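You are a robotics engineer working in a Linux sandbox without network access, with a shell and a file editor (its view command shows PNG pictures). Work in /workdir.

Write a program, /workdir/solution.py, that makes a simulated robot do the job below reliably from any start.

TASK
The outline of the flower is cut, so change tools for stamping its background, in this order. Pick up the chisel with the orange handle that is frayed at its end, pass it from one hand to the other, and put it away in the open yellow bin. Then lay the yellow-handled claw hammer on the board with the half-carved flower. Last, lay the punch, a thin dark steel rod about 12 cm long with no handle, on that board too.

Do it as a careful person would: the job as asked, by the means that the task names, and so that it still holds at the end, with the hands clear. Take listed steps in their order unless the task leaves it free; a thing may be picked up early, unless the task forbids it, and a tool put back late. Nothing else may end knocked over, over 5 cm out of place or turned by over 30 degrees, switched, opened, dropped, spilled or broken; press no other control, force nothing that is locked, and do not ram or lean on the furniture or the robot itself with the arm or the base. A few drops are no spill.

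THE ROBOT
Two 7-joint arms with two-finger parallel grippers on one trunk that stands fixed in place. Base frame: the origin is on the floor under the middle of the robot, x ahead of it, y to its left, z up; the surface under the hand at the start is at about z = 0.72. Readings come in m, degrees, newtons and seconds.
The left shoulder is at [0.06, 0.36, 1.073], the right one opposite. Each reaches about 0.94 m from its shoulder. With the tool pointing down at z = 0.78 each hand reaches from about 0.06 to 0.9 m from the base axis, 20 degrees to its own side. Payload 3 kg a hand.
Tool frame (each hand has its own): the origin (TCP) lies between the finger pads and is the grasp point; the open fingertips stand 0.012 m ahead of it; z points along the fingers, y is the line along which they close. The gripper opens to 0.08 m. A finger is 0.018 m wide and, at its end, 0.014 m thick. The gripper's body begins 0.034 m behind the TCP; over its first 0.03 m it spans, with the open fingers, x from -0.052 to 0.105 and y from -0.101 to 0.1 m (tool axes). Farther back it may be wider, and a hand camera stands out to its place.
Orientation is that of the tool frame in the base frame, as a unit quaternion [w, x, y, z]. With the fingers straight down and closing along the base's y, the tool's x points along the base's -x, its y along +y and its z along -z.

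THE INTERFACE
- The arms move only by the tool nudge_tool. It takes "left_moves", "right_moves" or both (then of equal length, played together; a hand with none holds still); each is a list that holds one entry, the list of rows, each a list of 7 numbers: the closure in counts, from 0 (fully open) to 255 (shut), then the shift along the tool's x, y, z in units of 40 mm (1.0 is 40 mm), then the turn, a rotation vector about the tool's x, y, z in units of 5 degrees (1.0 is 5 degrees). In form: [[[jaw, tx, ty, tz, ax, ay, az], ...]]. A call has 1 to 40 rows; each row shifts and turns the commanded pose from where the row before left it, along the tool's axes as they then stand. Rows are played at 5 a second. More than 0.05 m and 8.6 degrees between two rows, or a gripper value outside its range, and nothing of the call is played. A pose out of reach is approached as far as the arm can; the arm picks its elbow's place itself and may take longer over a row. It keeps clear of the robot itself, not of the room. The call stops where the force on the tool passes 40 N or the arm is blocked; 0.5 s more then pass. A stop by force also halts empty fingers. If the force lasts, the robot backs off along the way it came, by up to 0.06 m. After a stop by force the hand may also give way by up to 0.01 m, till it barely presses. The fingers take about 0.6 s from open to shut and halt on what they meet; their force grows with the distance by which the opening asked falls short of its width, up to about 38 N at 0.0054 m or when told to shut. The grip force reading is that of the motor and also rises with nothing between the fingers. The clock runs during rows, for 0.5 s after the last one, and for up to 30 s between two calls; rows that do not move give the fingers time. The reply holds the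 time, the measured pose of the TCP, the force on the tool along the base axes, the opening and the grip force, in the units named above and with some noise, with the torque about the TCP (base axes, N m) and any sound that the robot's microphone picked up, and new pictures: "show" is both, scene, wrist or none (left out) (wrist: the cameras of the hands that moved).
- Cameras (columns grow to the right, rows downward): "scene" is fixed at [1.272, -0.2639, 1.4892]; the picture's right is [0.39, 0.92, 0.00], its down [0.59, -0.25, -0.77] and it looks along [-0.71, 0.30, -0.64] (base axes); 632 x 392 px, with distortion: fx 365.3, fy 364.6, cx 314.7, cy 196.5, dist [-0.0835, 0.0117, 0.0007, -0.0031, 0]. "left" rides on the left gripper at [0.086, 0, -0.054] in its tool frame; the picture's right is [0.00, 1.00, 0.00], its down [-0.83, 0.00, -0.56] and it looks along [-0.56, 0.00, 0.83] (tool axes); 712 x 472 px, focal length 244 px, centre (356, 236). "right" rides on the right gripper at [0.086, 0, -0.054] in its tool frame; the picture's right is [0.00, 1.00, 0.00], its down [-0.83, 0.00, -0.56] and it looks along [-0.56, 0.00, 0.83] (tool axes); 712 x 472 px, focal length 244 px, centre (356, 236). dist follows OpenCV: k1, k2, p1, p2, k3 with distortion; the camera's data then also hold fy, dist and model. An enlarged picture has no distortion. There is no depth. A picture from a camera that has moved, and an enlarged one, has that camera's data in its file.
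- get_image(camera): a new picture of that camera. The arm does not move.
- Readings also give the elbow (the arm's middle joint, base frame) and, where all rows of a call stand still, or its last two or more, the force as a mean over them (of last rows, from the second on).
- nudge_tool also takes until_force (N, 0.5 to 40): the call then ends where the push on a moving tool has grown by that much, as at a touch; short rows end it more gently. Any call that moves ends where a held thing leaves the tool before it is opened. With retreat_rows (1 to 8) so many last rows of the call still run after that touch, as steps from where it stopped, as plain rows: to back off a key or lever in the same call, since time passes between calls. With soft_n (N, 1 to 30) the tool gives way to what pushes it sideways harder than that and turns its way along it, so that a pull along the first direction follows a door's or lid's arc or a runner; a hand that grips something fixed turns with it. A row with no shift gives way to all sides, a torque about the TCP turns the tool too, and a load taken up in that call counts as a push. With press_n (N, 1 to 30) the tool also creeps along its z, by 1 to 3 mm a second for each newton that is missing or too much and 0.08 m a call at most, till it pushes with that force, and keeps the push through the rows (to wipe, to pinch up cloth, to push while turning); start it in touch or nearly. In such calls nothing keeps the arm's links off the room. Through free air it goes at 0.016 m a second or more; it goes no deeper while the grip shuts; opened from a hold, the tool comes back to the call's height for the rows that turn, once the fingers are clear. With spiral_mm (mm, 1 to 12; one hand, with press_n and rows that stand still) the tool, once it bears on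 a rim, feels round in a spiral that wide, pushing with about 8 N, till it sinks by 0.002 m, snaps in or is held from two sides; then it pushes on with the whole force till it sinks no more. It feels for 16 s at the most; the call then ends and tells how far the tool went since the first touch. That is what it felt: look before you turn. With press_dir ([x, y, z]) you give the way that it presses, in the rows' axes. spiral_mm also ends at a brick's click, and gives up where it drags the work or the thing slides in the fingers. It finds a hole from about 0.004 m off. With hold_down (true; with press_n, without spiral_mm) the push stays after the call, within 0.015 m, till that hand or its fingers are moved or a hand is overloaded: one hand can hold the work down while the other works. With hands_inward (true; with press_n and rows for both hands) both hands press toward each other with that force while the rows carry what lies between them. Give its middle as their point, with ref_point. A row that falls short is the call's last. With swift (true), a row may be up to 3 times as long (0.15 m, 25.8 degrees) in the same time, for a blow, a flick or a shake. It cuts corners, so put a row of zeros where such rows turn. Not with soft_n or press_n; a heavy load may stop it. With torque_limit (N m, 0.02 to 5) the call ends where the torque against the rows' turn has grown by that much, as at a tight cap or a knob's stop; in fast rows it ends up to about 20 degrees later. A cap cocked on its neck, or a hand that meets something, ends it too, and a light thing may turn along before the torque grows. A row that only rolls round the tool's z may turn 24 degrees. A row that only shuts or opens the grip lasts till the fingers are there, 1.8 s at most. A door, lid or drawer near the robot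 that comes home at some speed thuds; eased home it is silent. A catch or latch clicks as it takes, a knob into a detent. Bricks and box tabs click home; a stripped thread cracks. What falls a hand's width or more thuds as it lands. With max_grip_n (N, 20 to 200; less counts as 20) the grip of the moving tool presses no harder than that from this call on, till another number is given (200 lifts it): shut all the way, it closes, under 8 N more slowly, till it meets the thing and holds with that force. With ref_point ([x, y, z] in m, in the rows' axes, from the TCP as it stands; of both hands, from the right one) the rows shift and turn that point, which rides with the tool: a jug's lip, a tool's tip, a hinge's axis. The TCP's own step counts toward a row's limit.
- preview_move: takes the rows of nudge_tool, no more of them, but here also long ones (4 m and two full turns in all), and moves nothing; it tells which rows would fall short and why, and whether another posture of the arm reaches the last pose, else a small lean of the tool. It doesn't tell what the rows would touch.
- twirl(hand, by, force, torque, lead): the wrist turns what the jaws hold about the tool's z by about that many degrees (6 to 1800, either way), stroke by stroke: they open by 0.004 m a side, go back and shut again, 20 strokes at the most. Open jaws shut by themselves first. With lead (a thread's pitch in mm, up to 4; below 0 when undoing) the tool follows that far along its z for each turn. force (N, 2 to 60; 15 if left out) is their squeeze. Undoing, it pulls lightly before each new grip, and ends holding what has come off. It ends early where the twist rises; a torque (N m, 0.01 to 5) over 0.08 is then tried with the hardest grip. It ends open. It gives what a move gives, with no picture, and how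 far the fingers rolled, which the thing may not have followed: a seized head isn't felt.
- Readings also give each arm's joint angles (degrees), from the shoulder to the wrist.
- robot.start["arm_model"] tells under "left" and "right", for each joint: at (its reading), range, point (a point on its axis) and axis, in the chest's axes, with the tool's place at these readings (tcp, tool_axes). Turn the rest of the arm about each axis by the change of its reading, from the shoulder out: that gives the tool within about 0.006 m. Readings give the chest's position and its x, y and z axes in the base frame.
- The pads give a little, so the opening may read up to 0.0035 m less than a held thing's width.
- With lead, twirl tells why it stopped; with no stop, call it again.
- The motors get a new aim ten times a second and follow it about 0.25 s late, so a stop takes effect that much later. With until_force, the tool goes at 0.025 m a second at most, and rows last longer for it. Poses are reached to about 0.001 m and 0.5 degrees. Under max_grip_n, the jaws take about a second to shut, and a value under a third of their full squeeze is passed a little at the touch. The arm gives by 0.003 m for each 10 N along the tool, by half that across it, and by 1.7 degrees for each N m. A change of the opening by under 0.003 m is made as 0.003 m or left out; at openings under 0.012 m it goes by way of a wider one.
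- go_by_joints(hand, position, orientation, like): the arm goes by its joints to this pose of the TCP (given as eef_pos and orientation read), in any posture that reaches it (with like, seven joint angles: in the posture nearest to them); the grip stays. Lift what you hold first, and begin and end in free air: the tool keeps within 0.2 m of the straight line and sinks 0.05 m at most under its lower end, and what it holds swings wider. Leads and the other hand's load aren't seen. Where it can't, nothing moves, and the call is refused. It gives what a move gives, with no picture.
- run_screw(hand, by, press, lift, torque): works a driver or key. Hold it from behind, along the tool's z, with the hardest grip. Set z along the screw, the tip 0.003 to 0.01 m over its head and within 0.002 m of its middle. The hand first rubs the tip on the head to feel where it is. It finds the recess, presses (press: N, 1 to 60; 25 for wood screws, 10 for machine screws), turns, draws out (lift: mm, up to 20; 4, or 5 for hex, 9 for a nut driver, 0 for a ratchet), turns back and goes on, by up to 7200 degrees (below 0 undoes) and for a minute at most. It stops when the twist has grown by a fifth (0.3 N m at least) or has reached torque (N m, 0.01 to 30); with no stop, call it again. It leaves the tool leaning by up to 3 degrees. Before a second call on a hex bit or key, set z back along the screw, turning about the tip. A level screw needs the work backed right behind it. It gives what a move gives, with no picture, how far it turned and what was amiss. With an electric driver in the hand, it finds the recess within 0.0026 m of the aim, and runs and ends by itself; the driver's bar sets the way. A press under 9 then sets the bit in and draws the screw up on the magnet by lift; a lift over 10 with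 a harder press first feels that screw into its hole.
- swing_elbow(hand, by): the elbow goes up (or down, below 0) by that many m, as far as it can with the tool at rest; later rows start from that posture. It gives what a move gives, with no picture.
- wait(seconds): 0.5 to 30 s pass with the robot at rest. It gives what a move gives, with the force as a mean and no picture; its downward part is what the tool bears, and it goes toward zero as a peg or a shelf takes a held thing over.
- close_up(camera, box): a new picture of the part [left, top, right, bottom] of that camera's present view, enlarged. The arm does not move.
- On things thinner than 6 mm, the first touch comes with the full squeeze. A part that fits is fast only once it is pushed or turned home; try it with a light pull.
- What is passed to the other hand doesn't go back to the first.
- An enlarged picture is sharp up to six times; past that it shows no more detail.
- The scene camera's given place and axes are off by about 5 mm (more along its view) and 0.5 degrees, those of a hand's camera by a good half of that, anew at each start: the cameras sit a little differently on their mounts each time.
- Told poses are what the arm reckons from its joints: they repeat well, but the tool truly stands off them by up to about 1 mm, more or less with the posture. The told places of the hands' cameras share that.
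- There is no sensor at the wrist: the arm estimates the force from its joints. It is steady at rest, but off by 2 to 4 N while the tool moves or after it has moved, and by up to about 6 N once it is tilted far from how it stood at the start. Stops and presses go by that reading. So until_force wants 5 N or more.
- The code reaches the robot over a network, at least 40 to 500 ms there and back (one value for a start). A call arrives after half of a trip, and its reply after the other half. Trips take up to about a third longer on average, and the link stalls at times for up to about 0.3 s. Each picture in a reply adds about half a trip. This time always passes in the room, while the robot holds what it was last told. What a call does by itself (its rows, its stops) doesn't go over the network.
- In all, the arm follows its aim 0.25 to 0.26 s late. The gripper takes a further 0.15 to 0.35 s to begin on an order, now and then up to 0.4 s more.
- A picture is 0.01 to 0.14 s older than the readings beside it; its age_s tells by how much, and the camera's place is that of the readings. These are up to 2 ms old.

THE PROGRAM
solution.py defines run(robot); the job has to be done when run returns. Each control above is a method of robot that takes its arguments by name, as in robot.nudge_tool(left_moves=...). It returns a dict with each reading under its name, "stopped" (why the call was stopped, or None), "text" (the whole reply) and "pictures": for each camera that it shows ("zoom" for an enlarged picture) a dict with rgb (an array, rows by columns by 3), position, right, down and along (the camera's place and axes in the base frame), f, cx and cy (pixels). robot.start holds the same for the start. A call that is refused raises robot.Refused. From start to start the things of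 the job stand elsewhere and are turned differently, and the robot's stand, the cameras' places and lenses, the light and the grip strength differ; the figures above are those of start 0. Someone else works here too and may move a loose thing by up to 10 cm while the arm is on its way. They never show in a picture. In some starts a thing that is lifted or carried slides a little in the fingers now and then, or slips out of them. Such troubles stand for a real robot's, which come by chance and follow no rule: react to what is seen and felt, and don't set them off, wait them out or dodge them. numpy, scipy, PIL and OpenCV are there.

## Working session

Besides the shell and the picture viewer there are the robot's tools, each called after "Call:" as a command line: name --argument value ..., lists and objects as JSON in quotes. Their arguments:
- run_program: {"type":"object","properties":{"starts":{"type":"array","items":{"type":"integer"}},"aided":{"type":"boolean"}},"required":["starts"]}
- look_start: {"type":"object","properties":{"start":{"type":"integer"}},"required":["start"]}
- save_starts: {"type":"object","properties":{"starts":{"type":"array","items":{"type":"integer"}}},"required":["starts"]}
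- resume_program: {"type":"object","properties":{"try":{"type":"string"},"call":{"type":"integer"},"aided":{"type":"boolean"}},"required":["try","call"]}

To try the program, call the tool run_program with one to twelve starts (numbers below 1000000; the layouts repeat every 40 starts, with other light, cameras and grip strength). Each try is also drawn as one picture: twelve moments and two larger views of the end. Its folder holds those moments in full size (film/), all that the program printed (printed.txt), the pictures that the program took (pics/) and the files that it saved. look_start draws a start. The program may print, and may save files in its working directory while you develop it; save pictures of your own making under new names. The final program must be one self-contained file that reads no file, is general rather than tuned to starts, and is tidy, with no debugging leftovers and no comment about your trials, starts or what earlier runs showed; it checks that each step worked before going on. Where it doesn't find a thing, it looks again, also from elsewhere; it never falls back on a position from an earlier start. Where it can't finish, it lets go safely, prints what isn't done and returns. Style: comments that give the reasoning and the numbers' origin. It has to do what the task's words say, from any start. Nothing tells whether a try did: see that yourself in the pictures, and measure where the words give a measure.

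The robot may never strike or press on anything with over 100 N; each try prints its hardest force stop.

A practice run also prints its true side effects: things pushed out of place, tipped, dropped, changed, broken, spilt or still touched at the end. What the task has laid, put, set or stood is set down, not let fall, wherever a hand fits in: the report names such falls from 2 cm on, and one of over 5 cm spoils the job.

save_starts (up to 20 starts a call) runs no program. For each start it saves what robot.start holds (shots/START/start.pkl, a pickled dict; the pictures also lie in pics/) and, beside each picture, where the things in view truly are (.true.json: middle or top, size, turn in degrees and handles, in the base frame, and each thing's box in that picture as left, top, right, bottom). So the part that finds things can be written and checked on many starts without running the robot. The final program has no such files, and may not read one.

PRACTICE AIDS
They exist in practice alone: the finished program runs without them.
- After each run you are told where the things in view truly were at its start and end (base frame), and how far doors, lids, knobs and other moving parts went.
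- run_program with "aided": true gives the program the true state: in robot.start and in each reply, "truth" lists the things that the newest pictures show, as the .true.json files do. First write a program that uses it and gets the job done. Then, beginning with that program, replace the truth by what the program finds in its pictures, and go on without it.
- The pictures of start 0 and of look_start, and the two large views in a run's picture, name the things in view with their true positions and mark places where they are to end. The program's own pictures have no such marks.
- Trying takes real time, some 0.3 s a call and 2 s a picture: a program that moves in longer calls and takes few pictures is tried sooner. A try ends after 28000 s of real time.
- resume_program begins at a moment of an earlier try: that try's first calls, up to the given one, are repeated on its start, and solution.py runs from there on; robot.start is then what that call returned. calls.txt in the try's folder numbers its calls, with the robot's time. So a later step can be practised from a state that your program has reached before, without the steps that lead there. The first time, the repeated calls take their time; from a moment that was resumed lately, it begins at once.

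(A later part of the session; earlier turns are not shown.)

```bash
cd /workdir && cat src/40_hand.py src/50_plan.py
```

```text
# ---------------------------------------------------------------------------
# Moving a hand
# ---------------------------------------------------------------------------

class Hand:
    """One arm: its readings, its rows, its fingers and what they hold."""

    def __init__(self, robot, readings, name):
        self.robot, self.readings, self.name = robot, readings, name
        self.arm = Arm(robot.start, name)
        self.opening = FULL_OPENING
        self.load = self.hold = self.held_width = None
        self.lost = None

    def reading(self, what):
        return np.array(self.readings[f"{self.name}_{what}"], float)

    @property
    def q(self):
        return np.radians(self.reading("joint angles"))

    @property
    def width(self):
        return float(self.reading("grip_width"))

    @property
    def axes(self):
        return Rotation.from_quat(np.roll(self.reading("orientation"), -1)).as_matrix()

    @property
    def pose(self):
        axes, q = self.axes, self.q
        wound = self.arm.side * (q[6] - q[0] - q[2])
        yaw = wound + wrap(np.arctan2(-axes[0, 1], axes[1, 1]) - wound)
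        return np.array([*self.reading("eef_pos"), yaw, np.arctan2(axes[2, 0], -axes[2, 2])])

    @property
    def carry_height(self):
        """High enough to pass over the hammer even with a load that has swung round."""
        return max(CARRY, TABLE + 0.04 + self.load.hang(self.hold)) if self.load else CARRY

    def play(self, rows, **options):
        """Play rows of shifts and turns; returns why they were stopped, if they were."""
        jaw = 255 * (1 - self.opening / FULL_OPENING)
        rows = [[jaw, *map(float, row)] for row in rows]
        for first in range(0, len(rows), 40):
            moves = {f"{self.name}_moves": [rows[first:first + 40]]}
            reply = self.robot.nudge_tool(**moves, **options)
            self.readings.update(reply)
            self.check_load()
            if reply["stopped"]:
                return reply["stopped"]
        return None

    def check_load(self):
        # Shut on nothing, the fingers read under 0.0005 m; the blade's flat is 0.003 m.
        if self.load and self.width < 0.0008:
            tool, self.load, self.lost = self.load, None, {self.load: self.pose[:2]}
            raise Setback(f"the {tool.name} slipped out of the {self.name} hand")

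    def move(self, way, step, turn, **options):
        """Go through the poses of way in straight lines, in rows of at most step and turn."""
        last, axes, rows = self.pose, self.axes, []
        for goal in way:
            change = goal - last
            count = int(max(np.linalg.norm(change[:3]) / step,
                            np.linalg.norm(change[3:]) / turn)) + 1
            for pose in np.linspace(last, goal, count + 1)[1:]:
                new = tool_axes(pose)
                rows.append([*axes.T @ change[:3] / count / 0.04,
                             *Rotation.from_matrix(axes.T @ new).as_rotvec() / (5 * DEG)])
                axes = new
            # The arm lags by a row; a still one keeps it from cutting the corner.
            rows.append([0] * 6)
            last = goal
        return self.play(rows, **options)

    def go(self, *way):
        """A move through free air, which has to arrive; a load is carried more gently."""
        stopped = self.move(way, *((0.03, 6.5 * DEG) if self.load else (0.04, 8 * DEG)))
        if stopped or np.linalg.norm(self.pose[:3] - way[-1][:3]) > 0.008:
            raise Setback(f"the {self.name} hand did not arrive: {stopped or 'out of reach'}")

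    def feel(self, *way, force=7, creep=0.0):
        """A slow move that ends at a touch; tells whether there was one.

        7 N is safely above the reading's drift. The arm stops 0.3 s late and
        yields 0.3 mm a newton, so a last stretch on which a hard touch is to be
        expected is crept at 0.0015 m a row: that adds only 8 N.
        """
        *way, goal = way
        back = [self.pose, *way][-1] - goal
        way.append(goal + back * min(1, creep / np.linalg.norm(back[:3])))
        return bool(self.move(way, 0.02, 4 * DEG, until_force=force)
                    or creep and self.move([goal], 0.0015, 1 * DEG, until_force=force))

    def open(self, opening):
        self.load, self.opening = None, float(min(opening, FULL_OPENING))
        self.play([[0] * 6] * 2)

    def shut(self):
        self.opening = 0.0
        self.play([[0] * 6] * 3)
        return self.width


# ---------------------------------------------------------------------------
# Choosing grips, places and routes
# ---------------------------------------------------------------------------

# How a tool may be taken: at which stations (the first is the best), with which
# pitches, how far askew (shutting turns the tool into line), and whether the
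# camera may be on the side that the tool's axis points to.
Style = namedtuple("Style", "stations pitches skews either_way")
BY_HANDLE = Style([-0.04, -0.05], [15, 25, 5], [0, 10, 20, 30], False)
BY_BLADE = Style([0.078], [15, 25, 5], [0, 10, 20, 30], False)
BY_NECK = Style([-0.08, -0.088, -0.068], [0, -8, 8, 16, 24], [0, 8, 16], True)
BY_SHANK = Style([0, -0.022, 0.022, -0.042, 0.042], [0, -10, 10, 20, 30, 37],
                 [0, 15, 30, 42, 54], True)

Grip = namedtuple("Grip", "hand pose hold opening cost")


def shortfall(gap, wanted):
    """A cost that is zero at the wanted gap and one at no gap."""
    return np.maximum(1 - gap / wanted, 0) ** 2


class Planner:
    """Knows where the bin and the board are, and keeps the arms clear."""

    def __init__(self, hands):
        self.hands = hands
        self.bin = self.board = None

    def other(self, hand):
        return next(h for h in self.hands if h is not hand)

    def support(self, xy):
        """Height of what lies under points: the bench, the board or the bin's floor."""
        z = np.full(np.shape(xy)[:-1], TABLE)
        for place, size, top in ((self.board, (BOARD_LENGTH, BOARD_WIDTH), BOARD_TOP),
                                 (self.bin, (BIN_LENGTH, BIN_WIDTH), BIN_FLOOR)):
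            if place is not None:
                z[(2 * np.abs(to_local(xy, place)) < size).all(-1)] = top
        return z

    def clearance(self, hand, q, poses, load=None, alone=False):
        """Least gap of arm, fingers and load to the bin, the bench and the other arm."""
        centres, radii = hand.arm.body(q), hand.arm.spheres[:, 3]
        gap = (centres[..., 2] - radii).min(1) - TABLE
        if not alone:
            arm = self.other(hand).arm
            others = arm.body(self.other(hand).q[None])[0, arm.outline]
            apart = np.linalg.norm(centres[:, hand.arm.outline, None] - others, axis=-1)
            apart -= radii[hand.arm.outline, None] + arm.spheres[arm.outline, 3]
            gap = np.minimum(gap, apart.min((1, 2)) - 0.02)
        if self.bin is not None:
            parts = [(centres, radii), (finger_points(poses, 0.05), 0.012)]
            if load:
                tool, hold = load
                parts.append((points_on(held_pose(poses, hold), tool.spheres), tool.spheres[:, 2]))
                swung = np.linspace(0, tool.hang(hold) - 0.015, 6)[:, None] * [0, 0, -1]
                parts.append((poses[:, None, :3] + swung, 0.015))
            for points, radius in parts:
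                gap = np.minimum(gap, (gap_to_bin(points, self.bin) - radius).min(1))
        return gap

    def rate(self, hand, poses, load=None, alone=True):
        """Cost of poses for a hand: infinite out of reach or in collision."""
        q, reached = hand.arm.postures(poses)
        gap = self.clearance(hand, q, poses, load, alone)
        to_end = np.minimum(q - hand.arm.limits[:, 0], hand.arm.limits[:, 1] - q).min(1)
        # The arm is straight at 27 degrees of the elbow's joint.
        cost = (4 * shortfall(gap, 0.03) + 2 * shortfall(to_end, 20 * DEG)
                + 2 * shortfall(q[:, 3] - 27 * DEG, 25 * DEG))
        return np.where(reached & (gap > 0.004), cost, np.inf)

    def route(self, hand, goals, costs, ends=None, alone=False):
        """The way to the best goal that the arm can follow from its present posture.

        The hand goes up, across and down, no higher than it must, and from the
        goal on to its end pose, if there is one. Returns the goal's index and
        the way to it.
        """
        start = hand.pose
        load = (hand.load, hand.hold) if hand.load else None
        ends = goals if ends is None else ends
        order = np.argsort(costs)[:np.isfinite(costs).sum()]
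        heights = hand.carry_height + np.array([0, 0.05, 0.1, 0.15, 0.2, 0.28])
        for first in range(0, min(len(order), 48), 8):
            index, height = grid(order[first:first + 8], heights).T
            index = index.astype(int)
            up, over = np.tile(start, (len(index), 1)), goals[index].copy()
            up[:, 2], over[:, 2] = np.maximum(up[:, 2], height), np.maximum(over[:, 2], height)
            corners = [np.tile(start, (len(index), 1)), up, over, goals[index], ends[index]]
            q, followed, gaps = np.tile(hand.q, (len(index), 1)), True, []
            for a, b, count in zip(corners, corners[1:], (4, 24, 4, 4)):
                for poses in np.linspace(a, b, count + 1)[1:]:
                    q, reached = hand.arm.solve(poses, q, 12)
                    followed = followed & reached
                    gaps.append(self.clearance(hand, q, poses, load, alone))
            gaps = np.array(gaps)
            now = self.clearance(hand, hand.q[None], start[None], load, alone)[0]
            clear = followed & (gaps.min(0) > min(0.003, now - 0.002)) & (gaps[-1] > 0.003)
            cost = (costs[index] + 2 * (height - CARRY) + 4 * shortfall(gaps[4:28].min(0), 0.03)
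                    + 2 * shortfall(gaps[28:].min(0), 0.02))
            if clear.any():
                best = np.where(clear, cost, np.inf).argmin()
                way = [start, up[best], over[best], goals[index[best]]]
                return index[best], [b for a, b in zip(way, way[1:-1])
                                     if np.abs(b - a).max() > 1e-6 and
                                     np.abs(b - way[-1]).max() > 1e-6] + way[-1:]
        raise Setback(f"no clear way for the {hand.name} hand")

    def grips(self, hand, tool, pose, style, clutter=None):
        """All the ways for a hand to take a tool that lies at pose, the best first."""
        skews = np.unique(np.outer([-1, 1], style.skews)) * DEG
        station, pitch, skew, turns = grid(style.stations, np.array(style.pitches) * DEG, skews,
                                           np.arange(-2, 2, 1 if style.either_way else 2)).T
        yaw = (pose[3] + skew) % (2 * np.pi) + turns * np.pi
        yaw = np.where(yaw > 2 * np.pi, yaw - 4 * np.pi, yaw)
        spot = pose[:3] + station[:, None] * axis_of(pose)
        support = pose[2] - tool.height
        # The pads' middle goes on the axis, unless a fingertip's lower corner
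        # would then come within 0.002 m of what the tool lies on.
        z = np.maximum(spot[:, 2] + PAD * np.cos(pitch),
                       support + 0.002 + TIP * np.cos(pitch) + 0.008 * np.abs(np.sin(pitch)))
        depth = (z - spot[:, 2]) / np.cos(pitch)
        poses = np.column_stack([spot[:, :2] + (depth * np.sin(pitch))[:, None] * heading(yaw),
                                 z, yaw, pitch])
        dip = np.where(turns % 2, np.pi - pose[4], pose[4]) - pitch
        # 0.012 m of play on either side covers the camera's error several times.
        width = np.array([tool.width_at(s) for s in station])
        opening = (width + 0.024) / np.cos(skew) + 0.018 * np.abs(np.tan(skew))
        opening = np.minimum(opening, FULL_OPENING)
        cost = (self.rate(hand, poses) + 15 * np.abs(station - style.stations[0])
                + (skew / (30 * DEG)) ** 2 + 0.7 * (pitch / (25 * DEG) - style.pitches[0] / 25) ** 2
                + 0.1 * np.abs(yaw - hand.pose[3]))
        if clutter:
            cost += clutter(finger_points(poses, opening))
        return [Grip(hand, poses[i], Hold(station[i], depth[i], dip[i]), opening[i], cost[i])
                for i in np.argsort(cost)[:np.isfinite(cost).sum()]]

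    def board_places(self, hand, tool, hold, beside=None):
        """Hand poses that lay a tool on the board, and their costs.

        beside is the pose of the hammer, if it lies there already.
        """
        if tool is HAMMER:
            spots = grid([-0.015, 0, 0.015], [-0.02, -0.01, 0, 0.01, 0.02],
                         np.add.outer([0, 180], [-8, -4, 0, 4, 8]).ravel() * DEG)
        else:
            spots = grid(np.linspace(-0.12, 0.12, 9), np.linspace(-0.064, 0.064, 17),
                         np.arange(0, 360, 10) * DEG)
        lying = tool.lying(np.column_stack([to_world(spots[:, :2], self.board),
                                            self.board[2] + spots[:, 2]]), BOARD_TOP)
        poses = holding_pose(lying, hold)
        margin = board_margin(tool, lying, self.board)
        cost = np.where(margin > 0.008, 4 * shortfall(margin, 0.03), np.inf)
        if tool is HAMMER:
            # With its handle over to the far side it leaves room for the punch.
            butt = to_local(points_on(lying, np.array([[0.1, 0]]))[:, 0], self.board)
            cost -= 15 * butt[:, 1] * np.sign(across(self.board[2])[0])
        elif beside is not None:
            keep = np.isfinite(cost)
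            poses, lying, cost = poses[keep], lying[keep], cost[keep]
            parts = np.concatenate([points_on(lying, tool.spheres), finger_points(poses, 0.024),
                                    low_corners(poses)], 1)
            apart = np.linalg.norm(parts[:, :, None] - points_on(beside, HAMMER.spheres), axis=-1)
            gap = (apart - HAMMER.spheres[:, 2]).min((1, 2)) - 0.008
            cost += np.where(gap > 0.003, 4 * shortfall(gap, 0.025), np.inf)
        poses, source = windings(poses[np.isfinite(cost)])
        cost = cost[np.isfinite(cost)][source]
        return poses, cost + self.rate(hand, poses, (tool, hold))

    def bin_ways(self, hand, hold):
        """Ways that lay the chisel into the bin, each from over its rim, and their costs.

        The hand is wider than the bin, so at the end its body stays 0.002 m over
        the rim and the chisel slopes down to its butt on the floor. It is only
        0.012 m shorter than the floor, so it lies a little across. The tip is
        better at the closed end: at the other one it could catch on the low wall.
        """
        ways, costs = [], []
        slopes = np.linspace(10, 50, 161) * DEG
        for askew, end in grid(np.array([-21, -16, -10, 10, 16, 21]) * DEG, [0, np.pi]):
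            yaw = self.bin[2] + end + askew
            butt = to_world([0 if end else -0.006, 0], self.bin) - 0.09 * heading(yaw)
            lasts = holding_pose(on_its_butt(butt, yaw, slopes),
                                 hold._replace(dip=max(hold.dip, -22 * DEG)))
            palm = lasts[:, 2] + PALM * np.cos(lasts[:, 4]) - 0.018 * np.abs(np.sin(lasts[:, 4]))
            way = [lasts[np.argmax(palm > BIN_RIM + 0.002)]]
            if hold.dip == HANGING.dip:
                # Upright, it would jam. The hand leans it to 50 degrees with the butt
                # just off the floor; from there on the floor turns it in the fingers.
                leaning = on_its_butt(butt + 0.025 * heading(yaw), yaw,
                                      np.array([90, 80, 70, 60, 50]) * DEG)
                way[:0] = raised(holding_pose(leaning, hold), 0.004)
            way = np.array([at_height(way[0], BIN_RIM + CHISEL.hang(hold) + 0.025), *way])
            for winding in (0, 2 * np.pi):
                way[:, 3] = yaw % (2 * np.pi) - winding
                ways.append(way.copy())
                costs.append(1.0 * (not end) + abs(abs(askew) - 16 * DEG) / (10 * DEG))
        ways = np.array(ways)
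        # Rated from a little higher, since the fingers do belong into the bin.
        rates = self.rate(hand, raised(ways, 0.06).reshape(-1, 5)).reshape(len(ways), -1)
        return ways, costs + rates.max(1)

    def meeting(self, giver, taker):
        """Poses of the giving hand that offer the chisel upright, and their costs."""
        side = taker.arm.side
        chisel = grid([0.54, 0.6, 0.66], side * np.array([-0.24, -0.18, -0.12, -0.06, 0]),
                      [0.92, 0.95], side * np.array([60, 90, 120]) * DEG, [HANGING.dip])
        giving, taking = holding_pose(chisel, giver.hold), taking_poses(chisel)
        taking = self.rate(taker, raised(taking, 0.06).reshape(-1, 5)).reshape(len(chisel), -1)
        cost = (self.rate(giver, giving) + taking.min(1) + 5 * chisel[:, 2]
                + 2 * np.linalg.norm(giving[:, :2] - giver.pose[:2], axis=1)
                + 4 * shortfall(gap_to_bin(at_height(giving[:, :3], TABLE), self.bin), 0.3)
                + 2 * np.linalg.norm(giving[:, :2] - self.bin[:2], axis=1)
                + 0.5 * np.abs(giving[:, 3] - giver.pose[3]))
        return giving, cost

    def viewpoints(self, hand, target, distance):
        """Poses whose camera looks down on a point from about that distance."""
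        yaw, pitch, lean, far = grid(np.arange(-180, 181, 30) * DEG, np.array([0, 15, 30]) * DEG,
                                     np.array([0, 15, 30]) * DEG, [1, 1.25]).T
        # The camera looks 34 degrees off the tool's z; the fingers come in at 50.
        lean = np.minimum(lean, 36 * DEG - pitch)
        sight = np.column_stack([heading(yaw) * np.sin(lean)[:, None], -np.cos(lean)])
        camera = target - distance * far[:, None] * sight
        poses = np.column_stack([camera, yaw, pitch])
        poses[:, :3] -= tool_axes(poses) @ [0.086, 0, -0.054]
        cost = (self.rate(hand, poses) + 0.5 * np.abs(yaw - hand.pose[3]) + 2 * (far - 1)
                + np.linalg.norm(poses[:, :3] - hand.pose[:3], axis=1)
                + (lean / (35 * DEG)) ** 2 + ((lean + pitch - 25 * DEG) / (35 * DEG)) ** 2)
        if self.bin is not None and gap_to_bin(target, self.bin) > 0:
            line = np.linspace(target + [0, 0, 0.03], camera, 12, axis=1)
            cost += 3 * shortfall(np.maximum(gap_to_bin(line[:, 2:], self.bin).min(1), 0), 0.06)
        return poses, np.where(poses[:, 2] >= CARRY + 0.02, cost, np.inf)


# The chisel is passed and carried hanging from the end of its blade. That way
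# it cannot swing round, and its tip stays 0.01 m short of the hand's body.
HANGING = Hold(station=0.078, depth=PAD, dip=-90 * DEG)


def on_its_butt(xy, yaw, slopes):
    """Poses of the chisel with its butt, 0.035 m across, on the bin's floor at xy."""
    z = BIN_FLOOR + 0.0155 * np.cos(slopes) + 0.0085 * np.sin(slopes)
    poses = np.column_stack(np.broadcast_arrays(*xy, z, yaw, -slopes))
    poses[:, :3] += 0.097 * axis_of(poses)
    return poses


def taking_poses(chisel):
    """Poses that take the blade from above, closing across the giver's fingers.

    Only in that direction can the chisel have turned in them, so that is where
    the taker needs its whole opening.
    """
    poses = np.repeat(chisel[..., None, :], 4, -2)
    poses[..., :3] += HANGING.station * axis_of(poses) + [0, 0, HANGING.depth]
    poses[..., 3] = poses[..., 3] % np.pi + np.array([-1.5, -0.5, 0.5, 1.5]) * np.pi
    poses[..., 4] = 0
    return poses


def backed_off(poses, by=0.05):
    poses = np.array(poses)
    poses[..., :3] -= by * tool_axes(poses)[..., 2]
    return poses
```

```bash
cd /workdir && cat src/60_job.py; cat dev/build.sh dev/stub.py dev/exp.sh dev/data.py dev/ev.py dev/util.py
```

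```text
# ---------------------------------------------------------------------------
# The job
# ---------------------------------------------------------------------------

class Job:
    def __init__(self, robot):
        self.robot = robot
        readings = dict(robot.start)
        self.left, self.right = (Hand(robot, readings, name) for name in ("left", "right"))
        self.hands = [self.left, self.right]
        self.plan = Planner(self.hands)
        self.eyes = Eyes(robot, self.hands, self.plan)
        self.hints = {}     # where each tool was last seen or lost
        self.laid = {}      # poses of the tools that lie on the board
        self.taker = None   # the hand that the chisel was passed to

    # -- getting about --

    def travel(self, hand, goals, costs, ends=None, alone=False):
        index, way = self.plan.route(hand, goals, costs, ends, alone)
        hand.go(*way)
        return index

    def park(self, hand):
        """Out to the hand's own side, where it is in nobody's way."""
        side = hand.arm.side
        if side * hand.pose[1] < 0.42 or hand.pose[2] < 1.0:
            poses = grid([0.45], [0.5 * side], [1.05], np.array([-135, -90, -45, 0]) * DEG * side, [0])
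            self.travel(hand, poses, self.plan.rate(hand, poses) + abs(poses[:, 3] - hand.pose[3]),
                        alone=True)

    def make_room(self, hand, target):
        """Park the other hand if it is near where this one is to work."""
        other = self.plan.other(hand)
        if other.arm.side * (other.pose[1] - target[1]) < 0.5:
            self.park(other)

    def view(self, hand, xy, distance, z=TABLE):
        """Bring a hand's camera over a point and take a picture."""
        self.make_room(hand, xy)
        self.travel(hand, *self.plan.viewpoints(hand, np.array([*xy, z]), distance))
        return self.eyes.look(hand)

    def nearest_hand(self, xy):
        busy = [hand for hand in self.hands if hand.load]
        return busy[0] if busy else min(
            self.hands, key=lambda hand: np.linalg.norm(hand.arm.shoulder[:2] - xy))

    # -- finding things --

    def survey(self):
        views = []
        for hand in self.hands:
            hand.go(np.array([0.52, 0.27 * hand.arm.side, 1.16, 0, 15 * DEG]))
            views.append(self.eyes.look(hand))
        self.plan.bin = self.eyes.find_bin(views)
        self.plan.board = self.eyes.find_board(views)
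        for tool in (CHISEL, HAMMER, PUNCH):
            pose = self.eyes.find(tool, views)
            if pose is not None:
                self.hints[tool] = pose[:2]

    def locate(self, tool):
        hint = self.hints[tool]
        view = self.view(self.nearest_hand(hint), hint, 0.25 if tool is PUNCH else 0.32)
        pose = self.eyes.find(tool, [view])
        if pose is None:
            raise Setback("not found")
        self.hints[tool] = pose[:2]
        return pose

    # -- picking up and setting down --

    def choose_grips(self, hands, tool, pose, style, usable):
        grips = sorted((grip for hand in hands for grip in self.plan.grips(hand, tool, pose, style)),
                       key=lambda grip: grip.cost)
        extra = {}
        for grip in grips:
            key = (grip.hand, grip.hold)
            if key not in extra and len(extra) < 12:
                extra[key] = usable(grip)
        grips = [g._replace(cost=g.cost + extra[g.hand, g.hold]) for g in grips
                 if np.isfinite(extra.get((g.hand, g.hold), np.inf))]
        if not grips:
            raise Setback(f"no hand can take the {tool.name}")
        hand = min(grips, key=lambda grip: grip.cost).hand
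        return hand, [grip for grip in grips if grip.hand is hand]

    def pick(self, tool, hands, style, usable):
        """Take a tool up; usable(grip) is the cost of going on from that grip."""
        pose = self.locate(tool)
        for _ in range(4):
            hand, grips = self.choose_grips(hands, tool, pose, style, usable)
            self.make_room(hand, pose)
            poses = np.array([grip.pose for grip in grips])
            grip = grips[self.travel(hand, raised(poses, HOVER),
                                     np.array([grip.cost for grip in grips]), poses)]
            print(tool.name, hand.name, np.round(grip.pose, 2), round(grip.hold.station, 3), round(grip.cost,1))
            hand.open(grip.opening)
            planned, pose = pose, self.eyes.find(tool, [self.eyes.look(hand)], near=pose)
            if pose is None:
                raise Setback(f"the {tool.name} is no longer there")
            self.hints[tool] = pose[:2]
            if np.linalg.norm(pose[:2] - planned[:2]) < 0.008 and abs(wrap(pose[3] - planned[3])) < 0.1:
                break
        else:
            raise Setback(f"the {tool.name} does not lie still")
        goal = self.taken_from = moved_along(grip.pose, place_of(planned), place_of(pose))
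        hand.go(raised(goal, 0.04))
        touched = hand.feel(goal, creep=0.005)
        if touched and hand.pose[2] > goal[2] + 0.004:
            hand.go(raised(goal, HOVER))
            raise Setback(f"the fingers came down on something by the {tool.name}")
        if touched:
            hand.go(raised(hand.pose, 0.0015))
        width = hand.shut()
        if width < 0.0008:
            hand.open(grip.opening)
            hand.go(raised(goal, HOVER))
            raise Setback(f"the fingers missed the {tool.name}")
        hand.load, hand.hold = tool, grip.hold
        self.eyes.look(hand)
        hand.go(at_height(goal, hand.carry_height))
        self.eyes.look(hand)
        return hand

    def holder(self, tool):
        return next((hand for hand in self.hands if hand.load is tool), None)

    def set_down(self, hand, goal):
        """Lower the load till it bears, let go and rise."""
        if not hand.feel(raised(goal, -0.014), force=12 if hand.load is HAMMER else 8, creep=0.028):
            raise Setback("nothing bears the tool")
        print('set down', hand.pose[2]-goal[2], hand.reading('force'), hand.reading('wrist_torque'))
        self.eyes.look(hand)
        hand.open(hand.width + 0.014)
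        hand.go(raised(hand.pose, HOVER))

    # -- the three steps --

    def hand_over(self, giver):
        taker = self.plan.other(giver)
        for _ in range(3):
            self.travel(giver, *self.plan.meeting(giver, taker))
            goals = taking_poses(held_pose(giver.pose, giver.hold))
            above = raised(goals, 0.06)
            taker.open(FULL_OPENING)
            goal = goals[self.travel(taker, above, self.plan.rate(taker, above), goals)]
            giver.check_load()
            giver.hold = self.eyes.find_hold(giver, [self.eyes.look(hand) for hand in self.hands])
            chisel = held_pose(giver.pose, giver.hold)
            if abs(chisel[4] - HANGING.dip) < 10 * DEG:
                goal[:3] = taking_poses(chisel)[0, :3]
                if not taker.feel(goal) and taker.shut() > 0.0008:
                    self.eyes.look(taker)
                    print('took', taker.width)
                    break
                taker.open(FULL_OPENING)
            taker.go(raised(goal, 0.1))
            self.park(taker)
        else:
            self.put_back(giver)
            raise Setback("the blade was missed")
        taker.load, taker.hold, self.taker = CHISEL, HANGING, taker
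        giver.open(0.06)
        giver.go(backed_off(giver.pose, 0.06))
        taker.check_load()

    def put_back(self, hand):
        poses = self.taken_from[None]
        self.travel(hand, raised(poses, HOVER), np.zeros(1), poses)
        self.set_down(hand, self.taken_from)

    def put_in_bin(self, hand):
        for _ in range(4):
            planned = self.plan.bin
            ways, costs = self.plan.bin_ways(hand, hand.hold)
            index = self.travel(hand, ways[:, 0], costs)
            self.plan.bin = self.eyes.find_bin([self.eyes.look(hand)], near=planned)
            if about_same(planned, self.plan.bin):
                break
        else:
            raise Setback("the bin does not stand still")
        way = moved_along(ways[index], planned, self.plan.bin)
        hand.go(way[0])
        if len(way) > 2:
            # The height at which the butt meets the floor tells how far the blade has slid.
            touched = hand.feel(raised(way[1], -0.02), creep=0.035)
            slid = hand.pose[2] - way[1, 2] + 0.004
            print('slid', touched, slid, hand.width)
            if not touched or slid > 0.03:
                hand.go(way[0])
                raise Setback("the chisel did not find the bin's floor")
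            hand.hold = hand.hold._replace(station=hand.hold.station + slid)
            way = self.plan.bin_ways(hand, hand.hold)[0][index]
            self.eyes.look(hand)
            print('lean', hand.feel(*way[1:-1], force=14), hand.reading('force'))
            self.eyes.look(hand)
        if hand.feel(way[-1], force=12, creep=0.006) and hand.pose[2] > way[-1, 2] + 0.004:
            hand.go(at_height(hand.pose, way[0, 2]))
            raise Setback("the chisel met something on its way into the bin")
        self.eyes.look(hand)
        print('release', np.round(hand.pose, 3), hand.reading('force'), hand.width, self.eyes.T[NAMES['chisel']]['centre'])
        hand.open(hand.width + 0.02)
        hand.go(raised(hand.pose, 0.1))

    def stow_chisel(self):
        if not self.holder(CHISEL):
            if self.taker:
                self.pick(CHISEL, [self.taker], BY_BLADE,
                          lambda grip: self.plan.bin_ways(grip.hand, grip.hold)[1].min())
            else:
                self.pick(CHISEL, self.hands, BY_HANDLE, lambda grip: self.plan.bin_ways(
                    self.plan.other(grip.hand), HANGING)[1].min())
        if not self.taker:
            self.hand_over(self.holder(CHISEL))
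        hand = self.taker
        self.put_in_bin(hand)
        view = self.view(hand, self.plan.bin[:2], 0.33)
        self.eyes.find(CHISEL, [view])

    def lay(self, tool):
        beside = self.laid.get(HAMMER) if tool is PUNCH else None
        hand = self.holder(tool) or self.pick(
            tool, self.hands, BY_NECK if tool is HAMMER else BY_SHANK,
            lambda grip: self.plan.board_places(grip.hand, tool, grip.hold, beside)[1].min(initial=np.inf))
        self.make_room(hand, self.plan.board)
        for _ in range(3):
            board = self.plan.board
            poses, costs = self.plan.board_places(hand, tool, hand.hold, beside)
            goal = poses[self.travel(hand, at_height(poses, hand.carry_height + 0.01), costs, poses)]
            self.plan.board = self.eyes.find_board([self.eyes.look(hand)], near=board)
            if np.linalg.norm(self.plan.board[:2] - board[:2]) < 0.008:
                break
        self.set_down(hand, goal)
        view = self.view(hand, self.plan.board[:2], 0.32)
        self.laid[tool] = self.eyes.find(tool, [view])
        self.hints[tool] = self.laid[tool][:2]
        margin = board_margin(tool, self.laid[tool], self.plan.board)
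        print("margin", margin)
        if margin < 0:
            raise Setback("not on the board")

    def persist(self, step, *args):
        for _ in range(6):
            try:
                return step(*args) or True
            except Setback as setback:
                print("again:", setback, self.left.readings["time_s"])
                for hand in self.hands:
                    if not hand.load:
                        hand.open(0.05)
                    if hand.lost is not None:
                        self.hints.update(hand.lost)
                        hand.lost = None
        return False


def run(robot):
    job = Job(robot)
    job.survey()
    job.persist(job.stow_chisel) and job.persist(job.lay, HAMMER) and job.persist(job.lay, PUNCH)
    for hand in job.hands:
        job.park(hand)
#!/bin/bash
cd /workdir
case "$1" in
 stub) cat src/00* src/10* src/20* dev/stub.py src/40* src/50* src/60* > solution.py;;
 log) cat src/[0-6]*.py dev/logger.py > solution.py;;
 *) cat src/[0-6]*.py > solution.py;;
esac
python3 -m py_compile solution.py && wc -l solution.py
import pickle
NAMES={'chisel':'flat chisel with the frayed handle','hammer':'claw hammer','punch':'matting punch','bin':'offcut bin','board':'half-carved flower board'}
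class Eyes:
    def __init__(s,robot,hands,plan):
        s.robot,s.hands,s.plan=robot,hands,plan; s.T={}; s.log=[]; s.note(robot.start)
    def note(s,r):
        for t in r.get('truth') or []:
            old=s.T.get(t['name'])
            if old and np.linalg.norm(np.array(old['centre'])-t['centre'])>0.004 and not any(h.load and NAMES[h.load.name]==t['name'] for h in s.hands) and 'pink' not in t['name'] and 'chip' not in t['name']:
                print('   MOVED',t['name'],old['centre'],old.get('yaw'),'->',t['centre'],t.get('yaw'),t.get('tilt'))
            s.T[t['name']]=t
    def shot(s,cam):
        r=s.robot.get_image(camera=cam); s.note(r); p=dict(r['pictures'][cam])
        for h in s.hands:
            if h.load:
                t=s.T[NAMES[h.load.name]]; e=held_pose(h.pose,h.hold)
                off=h.axes.T@(np.array(t['centre'])-e[:3]); old=getattr(h,'off',None)
                if old is None or old[0] is not h.hold or np.linalg.norm(old[1]-off)>0.0025: print('   inhand',h.name,h.load.name,'off',np.round(off,4),'tilt',t['tilt'],'exp',round(abs(wrap(e[4],np.pi))/DEG),'w',h.width,'t',h.readings['time_s'])
                h.off=(h.hold,off)
        p['rgb']=cv2.imencode('.png',p['rgb'])[1]
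        s.log.append(dict(cam=cam,pic=p,truth=dict(s.T),seen=[t['name'] for t in r['truth']],hands=[dict(q=h.q,pose=h.pose,width=h.width,load=h.load and h.load.name,hold=h.hold and tuple(h.hold)) for h in s.hands],why=__import__('sys')._getframe(2).f_code.co_name))
        pickle.dump(dict(log=s.log,start={k:v for k,v in s.robot.start.items() if k!='pictures'}),open('log.pkl','wb'))
    def look(s,hand): s.shot(hand.name)
    def scene(s): s.shot('scene')
    def find_bin(s,views,near=None):
        t=s.T[NAMES['bin']]; return np.array([*t['centre'][:2],(t['yaw']-90)*DEG])
    def find_board(s,views,near=None):
        t=s.T[NAMES['board']]; return np.array([*t['centre'][:2],t['yaw']*DEG])
    def find(s,tool,views,near=None):
        t=s.T[NAMES[tool.name]]; y=(t['yaw']-90*(tool is HAMMER))*DEG; c=np.array(t['centre'])
        if tool is HAMMER: c[:2]-=.004*across(y)
        return np.array([*c,y,tool.dip])
    def find_hold(s,hand,views): return hand.hold
#!/bin/bash
# exp.sh file : stub build with run() replaced by the experiment
cd /workdir
cat src/00* src/10* src/20* dev/stub.py src/40* src/50* src/60* $1 > solution.py
python3 -m py_compile solution.py && wc -l solution.py
import pickle,glob,cv2,numpy as np
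NAMES={'chisel':'flat chisel with the frayed handle','hammer':'claw hammer','punch':'matting punch','bin':'offcut bin','board':'half-carved flower board'}
def entries(pat='*'):
    for f in sorted(glob.glob(f'/workdir/runs/{pat}/log.pkl')):
        d=pickle.load(open(f,'rb'))
        if not isinstance(d,dict) or 'log' not in d: continue
        for k,e in enumerate(d['log']):
            e['id']=f.split('/')[-2].replace('start','')+f':{k}'; e['start']=d['start']; e['k']=k
            yield e
def pic(e):
    p=dict(e['pic']); p['rgb']=cv2.imdecode(p['rgb'],1)
    for k in ('position','right','down','along'): p[k]=np.array(p[k])
    return p
import sys,types,importlib.util,glob,time
sys.path[:0]=['/workdir','/workdir/dev']
from data import *
src=''.join(open(f).read() for f in sorted(glob.glob('/workdir/src/[0-6]*.py')))
S=types.ModuleType('S'); exec(compile(src,'all','exec'),S.__dict__)
open('/workdir/tmp/all.py','w').write(src)
DEG=S.DEG
def fake_hand(h):
    return types.SimpleNamespace(pose=h['pose'],axes=S.tool_axes(h['pose']),width=h['width'],hold=h['hold'] and S.Hold(*h['hold']),load=h['load'] and getattr(S,h['load'].upper()))
def view(e):
    return S.View(pic(e),fake_hand(e['hands'][e['cam']=='right']))
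def place(e,n):
    t=e['truth'][NAMES[n]]; y=(t['yaw']-90*(n in('hammer','bin')))*DEG; c=np.array(t['centre'][:2])
    if n=='hammer': c=c-0.005*S.across(y)
    return np.array([*c,y])
def eyes(e):
    plan=S.Planner([]); plan.bin=place(e,'bin'); plan.board=place(e,'board')
    return S.Eyes(None,plan)
def err(p,t,period=2*np.pi):
    return np.r_[S.to_local(p,t)*1000,S.wrap(p[2]-t[2],period)/DEG]
def draw(v,rgb,tool,pose,col=(0,255,0)):
    for r in tool.rods:
        if r.colour:
            q=v.pixels(S.points_on(pose,np.array([r.start,r.end]))).astype(int)
            cv2.line(rgb,tuple(map(int,q[0])),tuple(map(int,q[1])),col,1); cv2.circle(rgb,tuple(map(int,q[0])),2,col,1)
np.set_printoptions(precision=2,suppress=True,linewidth=200)
import json,cv2,numpy as np,pickle
def load(path):
    path=path.replace('.png','')
    p=json.load(open(path+'.json')); p['rgb']=cv2.imread(path+'.png')[:,:,::-1].copy()
    for k in ('position','right','down','along'): p[k]=np.array(p[k])
    return p
def truth(s):
    T={}
    for c in ['scene','left','right']:
        for t in json.load(open(f'/workdir/shots/{s%40}/pics/000_{c}.true.json'))['things']: T[t['name']]=t
    return dict(chisel=T['flat chisel with the frayed handle'],bin=T['offcut bin'],hammer=T['claw hammer'],board=T['half-carved flower board'],punch=T['matting punch'])
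def proj(p,P):
    d=np.asarray(P)-p['position']; z=d@p['along']
    return np.stack([p['cx']+p['f']*(d@p['right'])/z,p['cy']+p['f']*(d@p['down'])/z],-1)
def ortho(p,c,yaw,z,hl,hw,res=0.00025,grid=True):
    a=np.radians(yaw); u=np.array([np.cos(a),np.sin(a),0]); v=np.array([np.sin(a),-np.cos(a),0])
    U,V=np.meshgrid(np.arange(-hl,hl,res),np.arange(-hw,hw,res))
    P=np.array([c[0],c[1],z])+U[...,None]*u+V[...,None]*v
    m=proj(p,P).astype(np.float32)-0.5
    im=cv2.remap(p['rgb'],m[...,0],m[...,1],cv2.INTER_LINEAR)[:,:,::-1].copy()
    im=(255*(im/255.)**0.7).astype(np.uint8)
    if grid:
        for k in range(-30,31):
            x=int((k*0.01+hl)/res); y=int((k*0.01+hw)/res)
            cv2.line(im,(x,0),(x,12 if k%5 else 25),(255,255,255),1); cv2.line(im,(0,y),(12 if k%5 else 25,y),(255,255,255),1)
            if k%2==0: cv2.putText(im,str(k),(x-5,38),0,0.4,(255,255,255),1); cv2.putText(im,str(k),(28,y+4),0,0.4,(255,255,255),1)
        cv2.drawMarker(im,(int(hl/res),int(hw/res)),(0,255,0),0,10)
    return im
```

```bash
cd /workdir && cat runs/016_start10/printed.txt | tail -30; tail -40 solution.py; echo; sed -n 100,135p runs/014_start10/calls.txt | cut -c1-260; cat runs/014_start10/printed.txt | tail -30
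```

```text
[ 0.5202     -0.2233      0.8114     -1.31260486  0.00597579] [ 47.5  54.1   5.9  74.4  -6.   52.1 -20.5]
Traceback (most recent call last):
  File "solution.py", line 939, in run
    h.move([at_height(h.pose,z)],0.003,0.1,until_force=15); print(z,h.pose,h.reading('force'),r['stopped'],np.degrees(h.q).round(1)); print(r['text'][:600])
            ^^^^^^^^^
NameError: name 'at_height' is not defined
            self.plan.board = self.eyes.find_board([self.eyes.look(hand)], near=board)
            if np.linalg.norm(self.plan.board[:2] - board[:2]) < 0.008:
                break
        self.set_down(hand, goal)
        view = self.view(hand, self.plan.board[:2], 0.32)
        self.laid[tool] = self.eyes.find(tool, [view])
        self.hints[tool] = self.laid[tool][:2]
        margin = board_margin(tool, self.laid[tool], self.plan.board)
        print("margin", margin)
        if margin < 0:
            raise Setback("not on the board")

    def persist(self, step, *args):
        for _ in range(6):
            try:
                return step(*args)
            except Setback as setback:
                print("again:", setback, self.left.readings["time_s"])
                for hand in self.hands:
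                    if not hand.load:
                        hand.open(0.05)
                    if hand.lost is not None:
                        self.hints.update(hand.lost)
                        hand.lost = None


def run(robot):
    job = Job(robot)
    job.survey()
    job.persist(job.stow_chisel)
    job.persist(job.lay, HAMMER)
    job.persist(job.lay, PUNCH)
    for hand in job.hands:
        job.park(hand)

def run(robot):
    r=dict(robot.start); h=Hand(robot,r,'left'); h.opening=0.0
    print(h.pose, np.degrees(h.q))
    for z in (0.78,0.766,0.755,0.745,0.738):
        h.move([at_height(h.pose,z)],0.003,0.1,until_force=15); print(z,h.pose,h.reading('force'),r['stopped'],np.degrees(h.q).round(1)); print(r['text'][:600])

100 180.4 s get_image
101 189.7 s nudge_tool
102 194.0 s nudge_tool
103 195.6 s nudge_tool
104 196.0 s get_image
105 197.6 s nudge_tool
106 200.1 s nudge_tool
107 201.9 s nudge_tool
108 203.8 s nudge_tool
109 204.1 s get_image
110 205.8 s nudge_tool
111 206.1 s get_image
112 210.1 s nudge_tool
113 210.4 s get_image
114 213.5 s nudge_tool
115 217.6 s nudge_tool
116 218.8 s nudge_tool
117 221.6 s nudge_tool
118 221.9 s get_image
119 224.7 s nudge_tool
120 228.8 s nudge_tool
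121 230.0 s nudge_tool
122 233.5 s nudge_tool
123 234.8 s nudge_tool
124 237.6 s nudge_tool
125 237.9 s get_image
126 241.0 s nudge_tool
127 245.2 s nudge_tool
128 246.4 s nudge_tool
129 249.3 s nudge_tool
130 250.5 s nudge_tool
131 257.2 s nudge_tool
   inhand left chisel off [0.0101 0.001  0.0223] tilt 21 exp 7 w 0.0118 t 47.0
   MOVED offcut bin [0.58, 0.268, 0.783] -111.0 -> [0.6, 0.335, 0.782] -122.0 0
   inhand left chisel off [0.0167 0.0002 0.03  ] tilt 41 exp 21 w 0.0118 t 51.8
again: the chisel slipped out of the left hand 53.8
   MOVED flat chisel with the frayed handle [0.598, 0.266, 0.907] -4.0 -> [0.621, 0.339, 0.736] 122.0 8
   MOVED offcut bin [0.6, 0.335, 0.782] -122.0 -> [0.615, 0.343, 0.782] -119.0 0
again: no hand can take the chisel 59.1
again: no hand can take the chisel 64.1
again: no hand can take the chisel 68.7
again: no hand can take the chisel 73.2
again: no hand can take the chisel 77.7
hammer right [0.81 0.02 0.74 3.35 0.42] -0.088 1.4
   inhand right hammer off [-0.0007 -0.0054 -0.0001] tilt 1 exp 0 w 0.0278 t 104.3
   inhand right hammer off [-0.0029 -0.0053 -0.0667] tilt 51 exp 0 w 0.0277 t 106.6
set down 0.0019593636270722747 [-0.9 -1.1 -0.4] [-0.2   0.34  0.1 ]
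   inhand right hammer off [-0.0002 -0.006   0.0024] tilt 1 exp 0 w 0.0277 t 124.9
margin 0.018392969452070633
punch left [ 0.9   0.29  0.74 -3.42  0.35] 0.042 4.4
   inhand left punch off [ 0.001  -0.0022  0.0002] tilt 0 exp 0 w 0.0077 t 149.3
   inhand left punch off [-0.0071 -0.0011  0.012 ] tilt 24 exp 0 w 0.0074 t 151.5
   inhand left punch off [-0.0084  0.0009  0.0132] tilt 27 exp 0 w 0.0074 t 162.3
again: the punch slipped out of the left hand 167.4
   MOVED matting punch [0.499, -0.14, 0.789] -75.0 -> [0.474, -0.062, 0.743] -75.0 0
punch left [ 0.47 -0.06  0.75 -1.31  0.  ] 0.0 0.5
   inhand left punch off [0.001  0.0011 0.0001] tilt 0 exp 0 w 0.0098 t 203.8
again: nothing bears the tool 217.6
again: nothing bears the tool 228.8
again: the left hand did not arrive: out of reach 233.5
again: nothing bears the tool 245.2
again: the left hand did not arrive: out of reach 249.3
```

```bash
cd /workdir && sed -i 's/h.move(\[at_height(h.pose,z)\]/h.move([raised(h.pose,z-h.pose[2])]/' solution.py && grep -n "def feel" -A16 solution.py && grep -n "def set_down" -A12 solution.py && python3 -m py_compile solution.py
```

```text
441:    def feel(self, goal, force=7, creep=0.01):
442-        """A slow move that ends at a touch; tells whether there was one.
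443-
444-        7 N is safely above the reading's drift. The arm stops 0.3 s late and
445-        yields 0.3 mm a newton, so the last stretch, where a touch is to be
446-        expected, is crept at 0.0015 m a row: that adds only 8 N.
447-        """
448-        change = self.pose - goal
449-        distance = np.linalg.norm(change[:3])
450-        if distance > creep + 0.003 and self.move([goal + change * creep / distance],
451-                                                  0.02, 4 * DEG, until_force=force):
452-            return True
453-        return bool(self.move([goal], 0.0015, 1 * DEG, until_force=force))
454-
455-    def open(self, opening):
456-        self.load, self.opening = None, float(min(opening, FULL_OPENING))
457-        self.play([[0] * 6] * 2)
827:    def set_down(self, hand, goal):
828-        """Lower the load till it bears, let go and rise."""
829-        if not hand.feel(raised(goal, -0.008), force=14, creep=0.022):
830-            raise Setback("nothing bears the tool")
831-        print('set down', hand.pose[2]-goal[2], hand.reading('force'), hand.reading('wrist_torque'))
832-        self.eyes.look(hand)
833-        hand.open(hand.width + 0.014)
834-        hand.go(raised(hand.pose, HOVER))
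835-
836-    # -- the three steps --
837-
838-    def hand_over(self, giver):
839-        taker = self.plan.other(giver)
```

Call:
resume_program --try "014_start10" --call 113 --aided true

```text
start 10: the program ran to its end; ended at 221 s after 5 calls; force stops 1, the hardest at 41 N; side effects: offcut bin was pushed out of place; board is still touched; punch is still touched; chisel was dropped, not set down; flat chisel with the frayed handle was let fall 7 cm into its place; picture: runs/017_start10/film.png
truly, at the start (base frame, m): flat chisel with the frayed handle middle [0.777, -0.325, 0.734], turned 100.0 degrees; offcut bin middle [0.58, 0.268, 0.783], turned -111.0 degrees; claw hammer middle [0.897, 0.041, 0.734], turned 102.0 degrees; half-carved flower board middle [0.582, -0.207, 0.729], turned 105.0 degrees; matting punch middle [0.943, 0.267, 0.725], turned 149.0 degrees; pink table cover middle [0.691, -0.225, 0.699], its own corners [[1.068, -0.503, 0.595], [1.068, 0.17, 0.72], [0.447, 0.158, 0.595], [0.414, -0.537, 0.561]], 76% lying open; wood chip middle [0.62, 0.395, 0.721], turned -161.0 degrees
truly, at the end (base frame, m): offcut bin middle [0.615, 0.343, 0.782], turned -119.0 degrees; claw hammer middle [0.585, -0.224, 0.752], turned -165.0 degrees; half-carved flower board middle [0.586, -0.207, 0.729], turned 105.0 degrees; matting punch middle [0.525, -0.224, 0.743], turned -75.0 degrees; pink table cover middle [0.691, -0.225, 0.699], its own corners [[1.068, -0.503, 0.595], [1.068, 0.17, 0.72], [0.447, 0.157, 0.595], [0.412, -0.536, 0.56]], 76% lying open; folded sanding pad middle [0.788, -0.219, 0.724]; wrapped sweet middle [0.821, -0.048, 0.726], turned 140.0 degrees
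9, 0.06]
right_grip_width: 0.0497
right_finger_force: 0.0
right_joint angles: [-8.1, -22.1, -11.3, 144.7, -4.9, 57.1, -16.1]
right_elbow: [
0.755 [ 0.5206     -0.2232      0.7551     -1.31262654  0.00488315] [ 0.7 -0.3  0.8] None [ 48.   60.4   5.3  71.8  -6.8  48.2 -20. ]
time_s: 217.7
left_eef_pos: [0.5206, -0.2232, 0.7551]
left_orientation: [0.0, 0.61, 0.792, 0.004]
left_force: [0.7, -0.3, 0.8]
left_wrist_torque: [-0.06, 0.23, 0.02]
left_grip_width: 0.0098
left_finger_force: 25.5
left_joint angles: [48.0, 60.4, 5.3, 71.8, -6.8, 48.2, -20.0]
left_elbow: [0.2647, 0.121, 1.1582]
right_eef_pos: [0.4503, -0.5008, 1.0496]
right_orientation: [0.001, -0.001, 1.0, 0.001]
right_force: [0.9, 0.8, 1.0]
right_wrist_torque: [-0.11, 0.1, 0.07]
right_grip_width: 0.0497
right_finger_force: 0.1
right_joint angles: [-8.1, -22.1, -11.3, 144.7, -4.9, 57.1, -16.1]
right_elbow: [0.
0.745 [ 0.5222     -0.2244      0.7517     -1.30980482  0.00158643] [ 1.3  0.2 10.3] None [ 47.7  61.2   5.6  70.8  -6.6  48.4 -20.3]
time_s: 219.6
left_eef_pos: [0.5222, -0.2244, 0.7517]
left_orientation: [-0.001, 0.609, 0.793, 0.0]
left_force: [1.3, 0.2, 10.3]
left_wrist_torque: [0.02, 0.2, 0.11]
left_grip_width: 0.0098
left_finger_force: 25.9
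left_joint angles: [47.7, 61.2, 5.6, 70.8, -6.6, 48.4, -20.3]
left_elbow: [0.267, 0.1197, 1.1529]
right_eef_pos: [0.4501, -0.5008, 1.0497]
right_orientation: [0.001, -0.001, 1.0, 0.001]
right_force: [0.9, 0.8, 1.1]
right_wrist_torque: [-0.11, 0.11, 0.09]
right_grip_width: 0.0497
right_finger_force: 0.1
right_joint angles: [-8.1, -22.1, -11.3, 144.7, -4.9, 57.1, -16.1]
right_elbow: [0
0.738 [ 0.5245     -0.2249      0.7503     -1.30980631 -0.00280476] [-0.7  0.7  1.9] stopped in row 5 (left hand): the force on the tool passed its limit at 41 N (the readings are from after the stop); the commanded pose is now the measured one [ 47.5  61.7   5.7  70.2  -6.6  48.3 -20.5]
time_s: 221.3
left_eef_pos: [0.5245, -0.2249, 0.7503]
left_orientation: [0.001, 0.609, 0.793, -0.001]
left_force: [-0.7, 0.7, 1.9]
left_wrist_torque: [-0.26, 0.07, 0.05]
left_grip_width: 0.0098
left_finger_force: 26.4
left_joint angles: [47.5, 61.7, 5.7, 70.2, -6.6, 48.3, -20.5]
left_elbow: [0.268, 0.1211, 1.15]
right_eef_pos: [0.4501, -0.5008, 1.0496]
right_orientation: [0.001, -0.001, 1.0, 0.001]
right_force: [0.2, 1.3, 1.7]
right_wrist_torque: [-0.18, 0.03, 0.08]
right_grip_width: 0.0497
right_finger_force: 0.0
right_joint angles: [-8.1, -22.1, -11.3, 144.7, -4.9, 57.1, -16.1]
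right_elbow:
```

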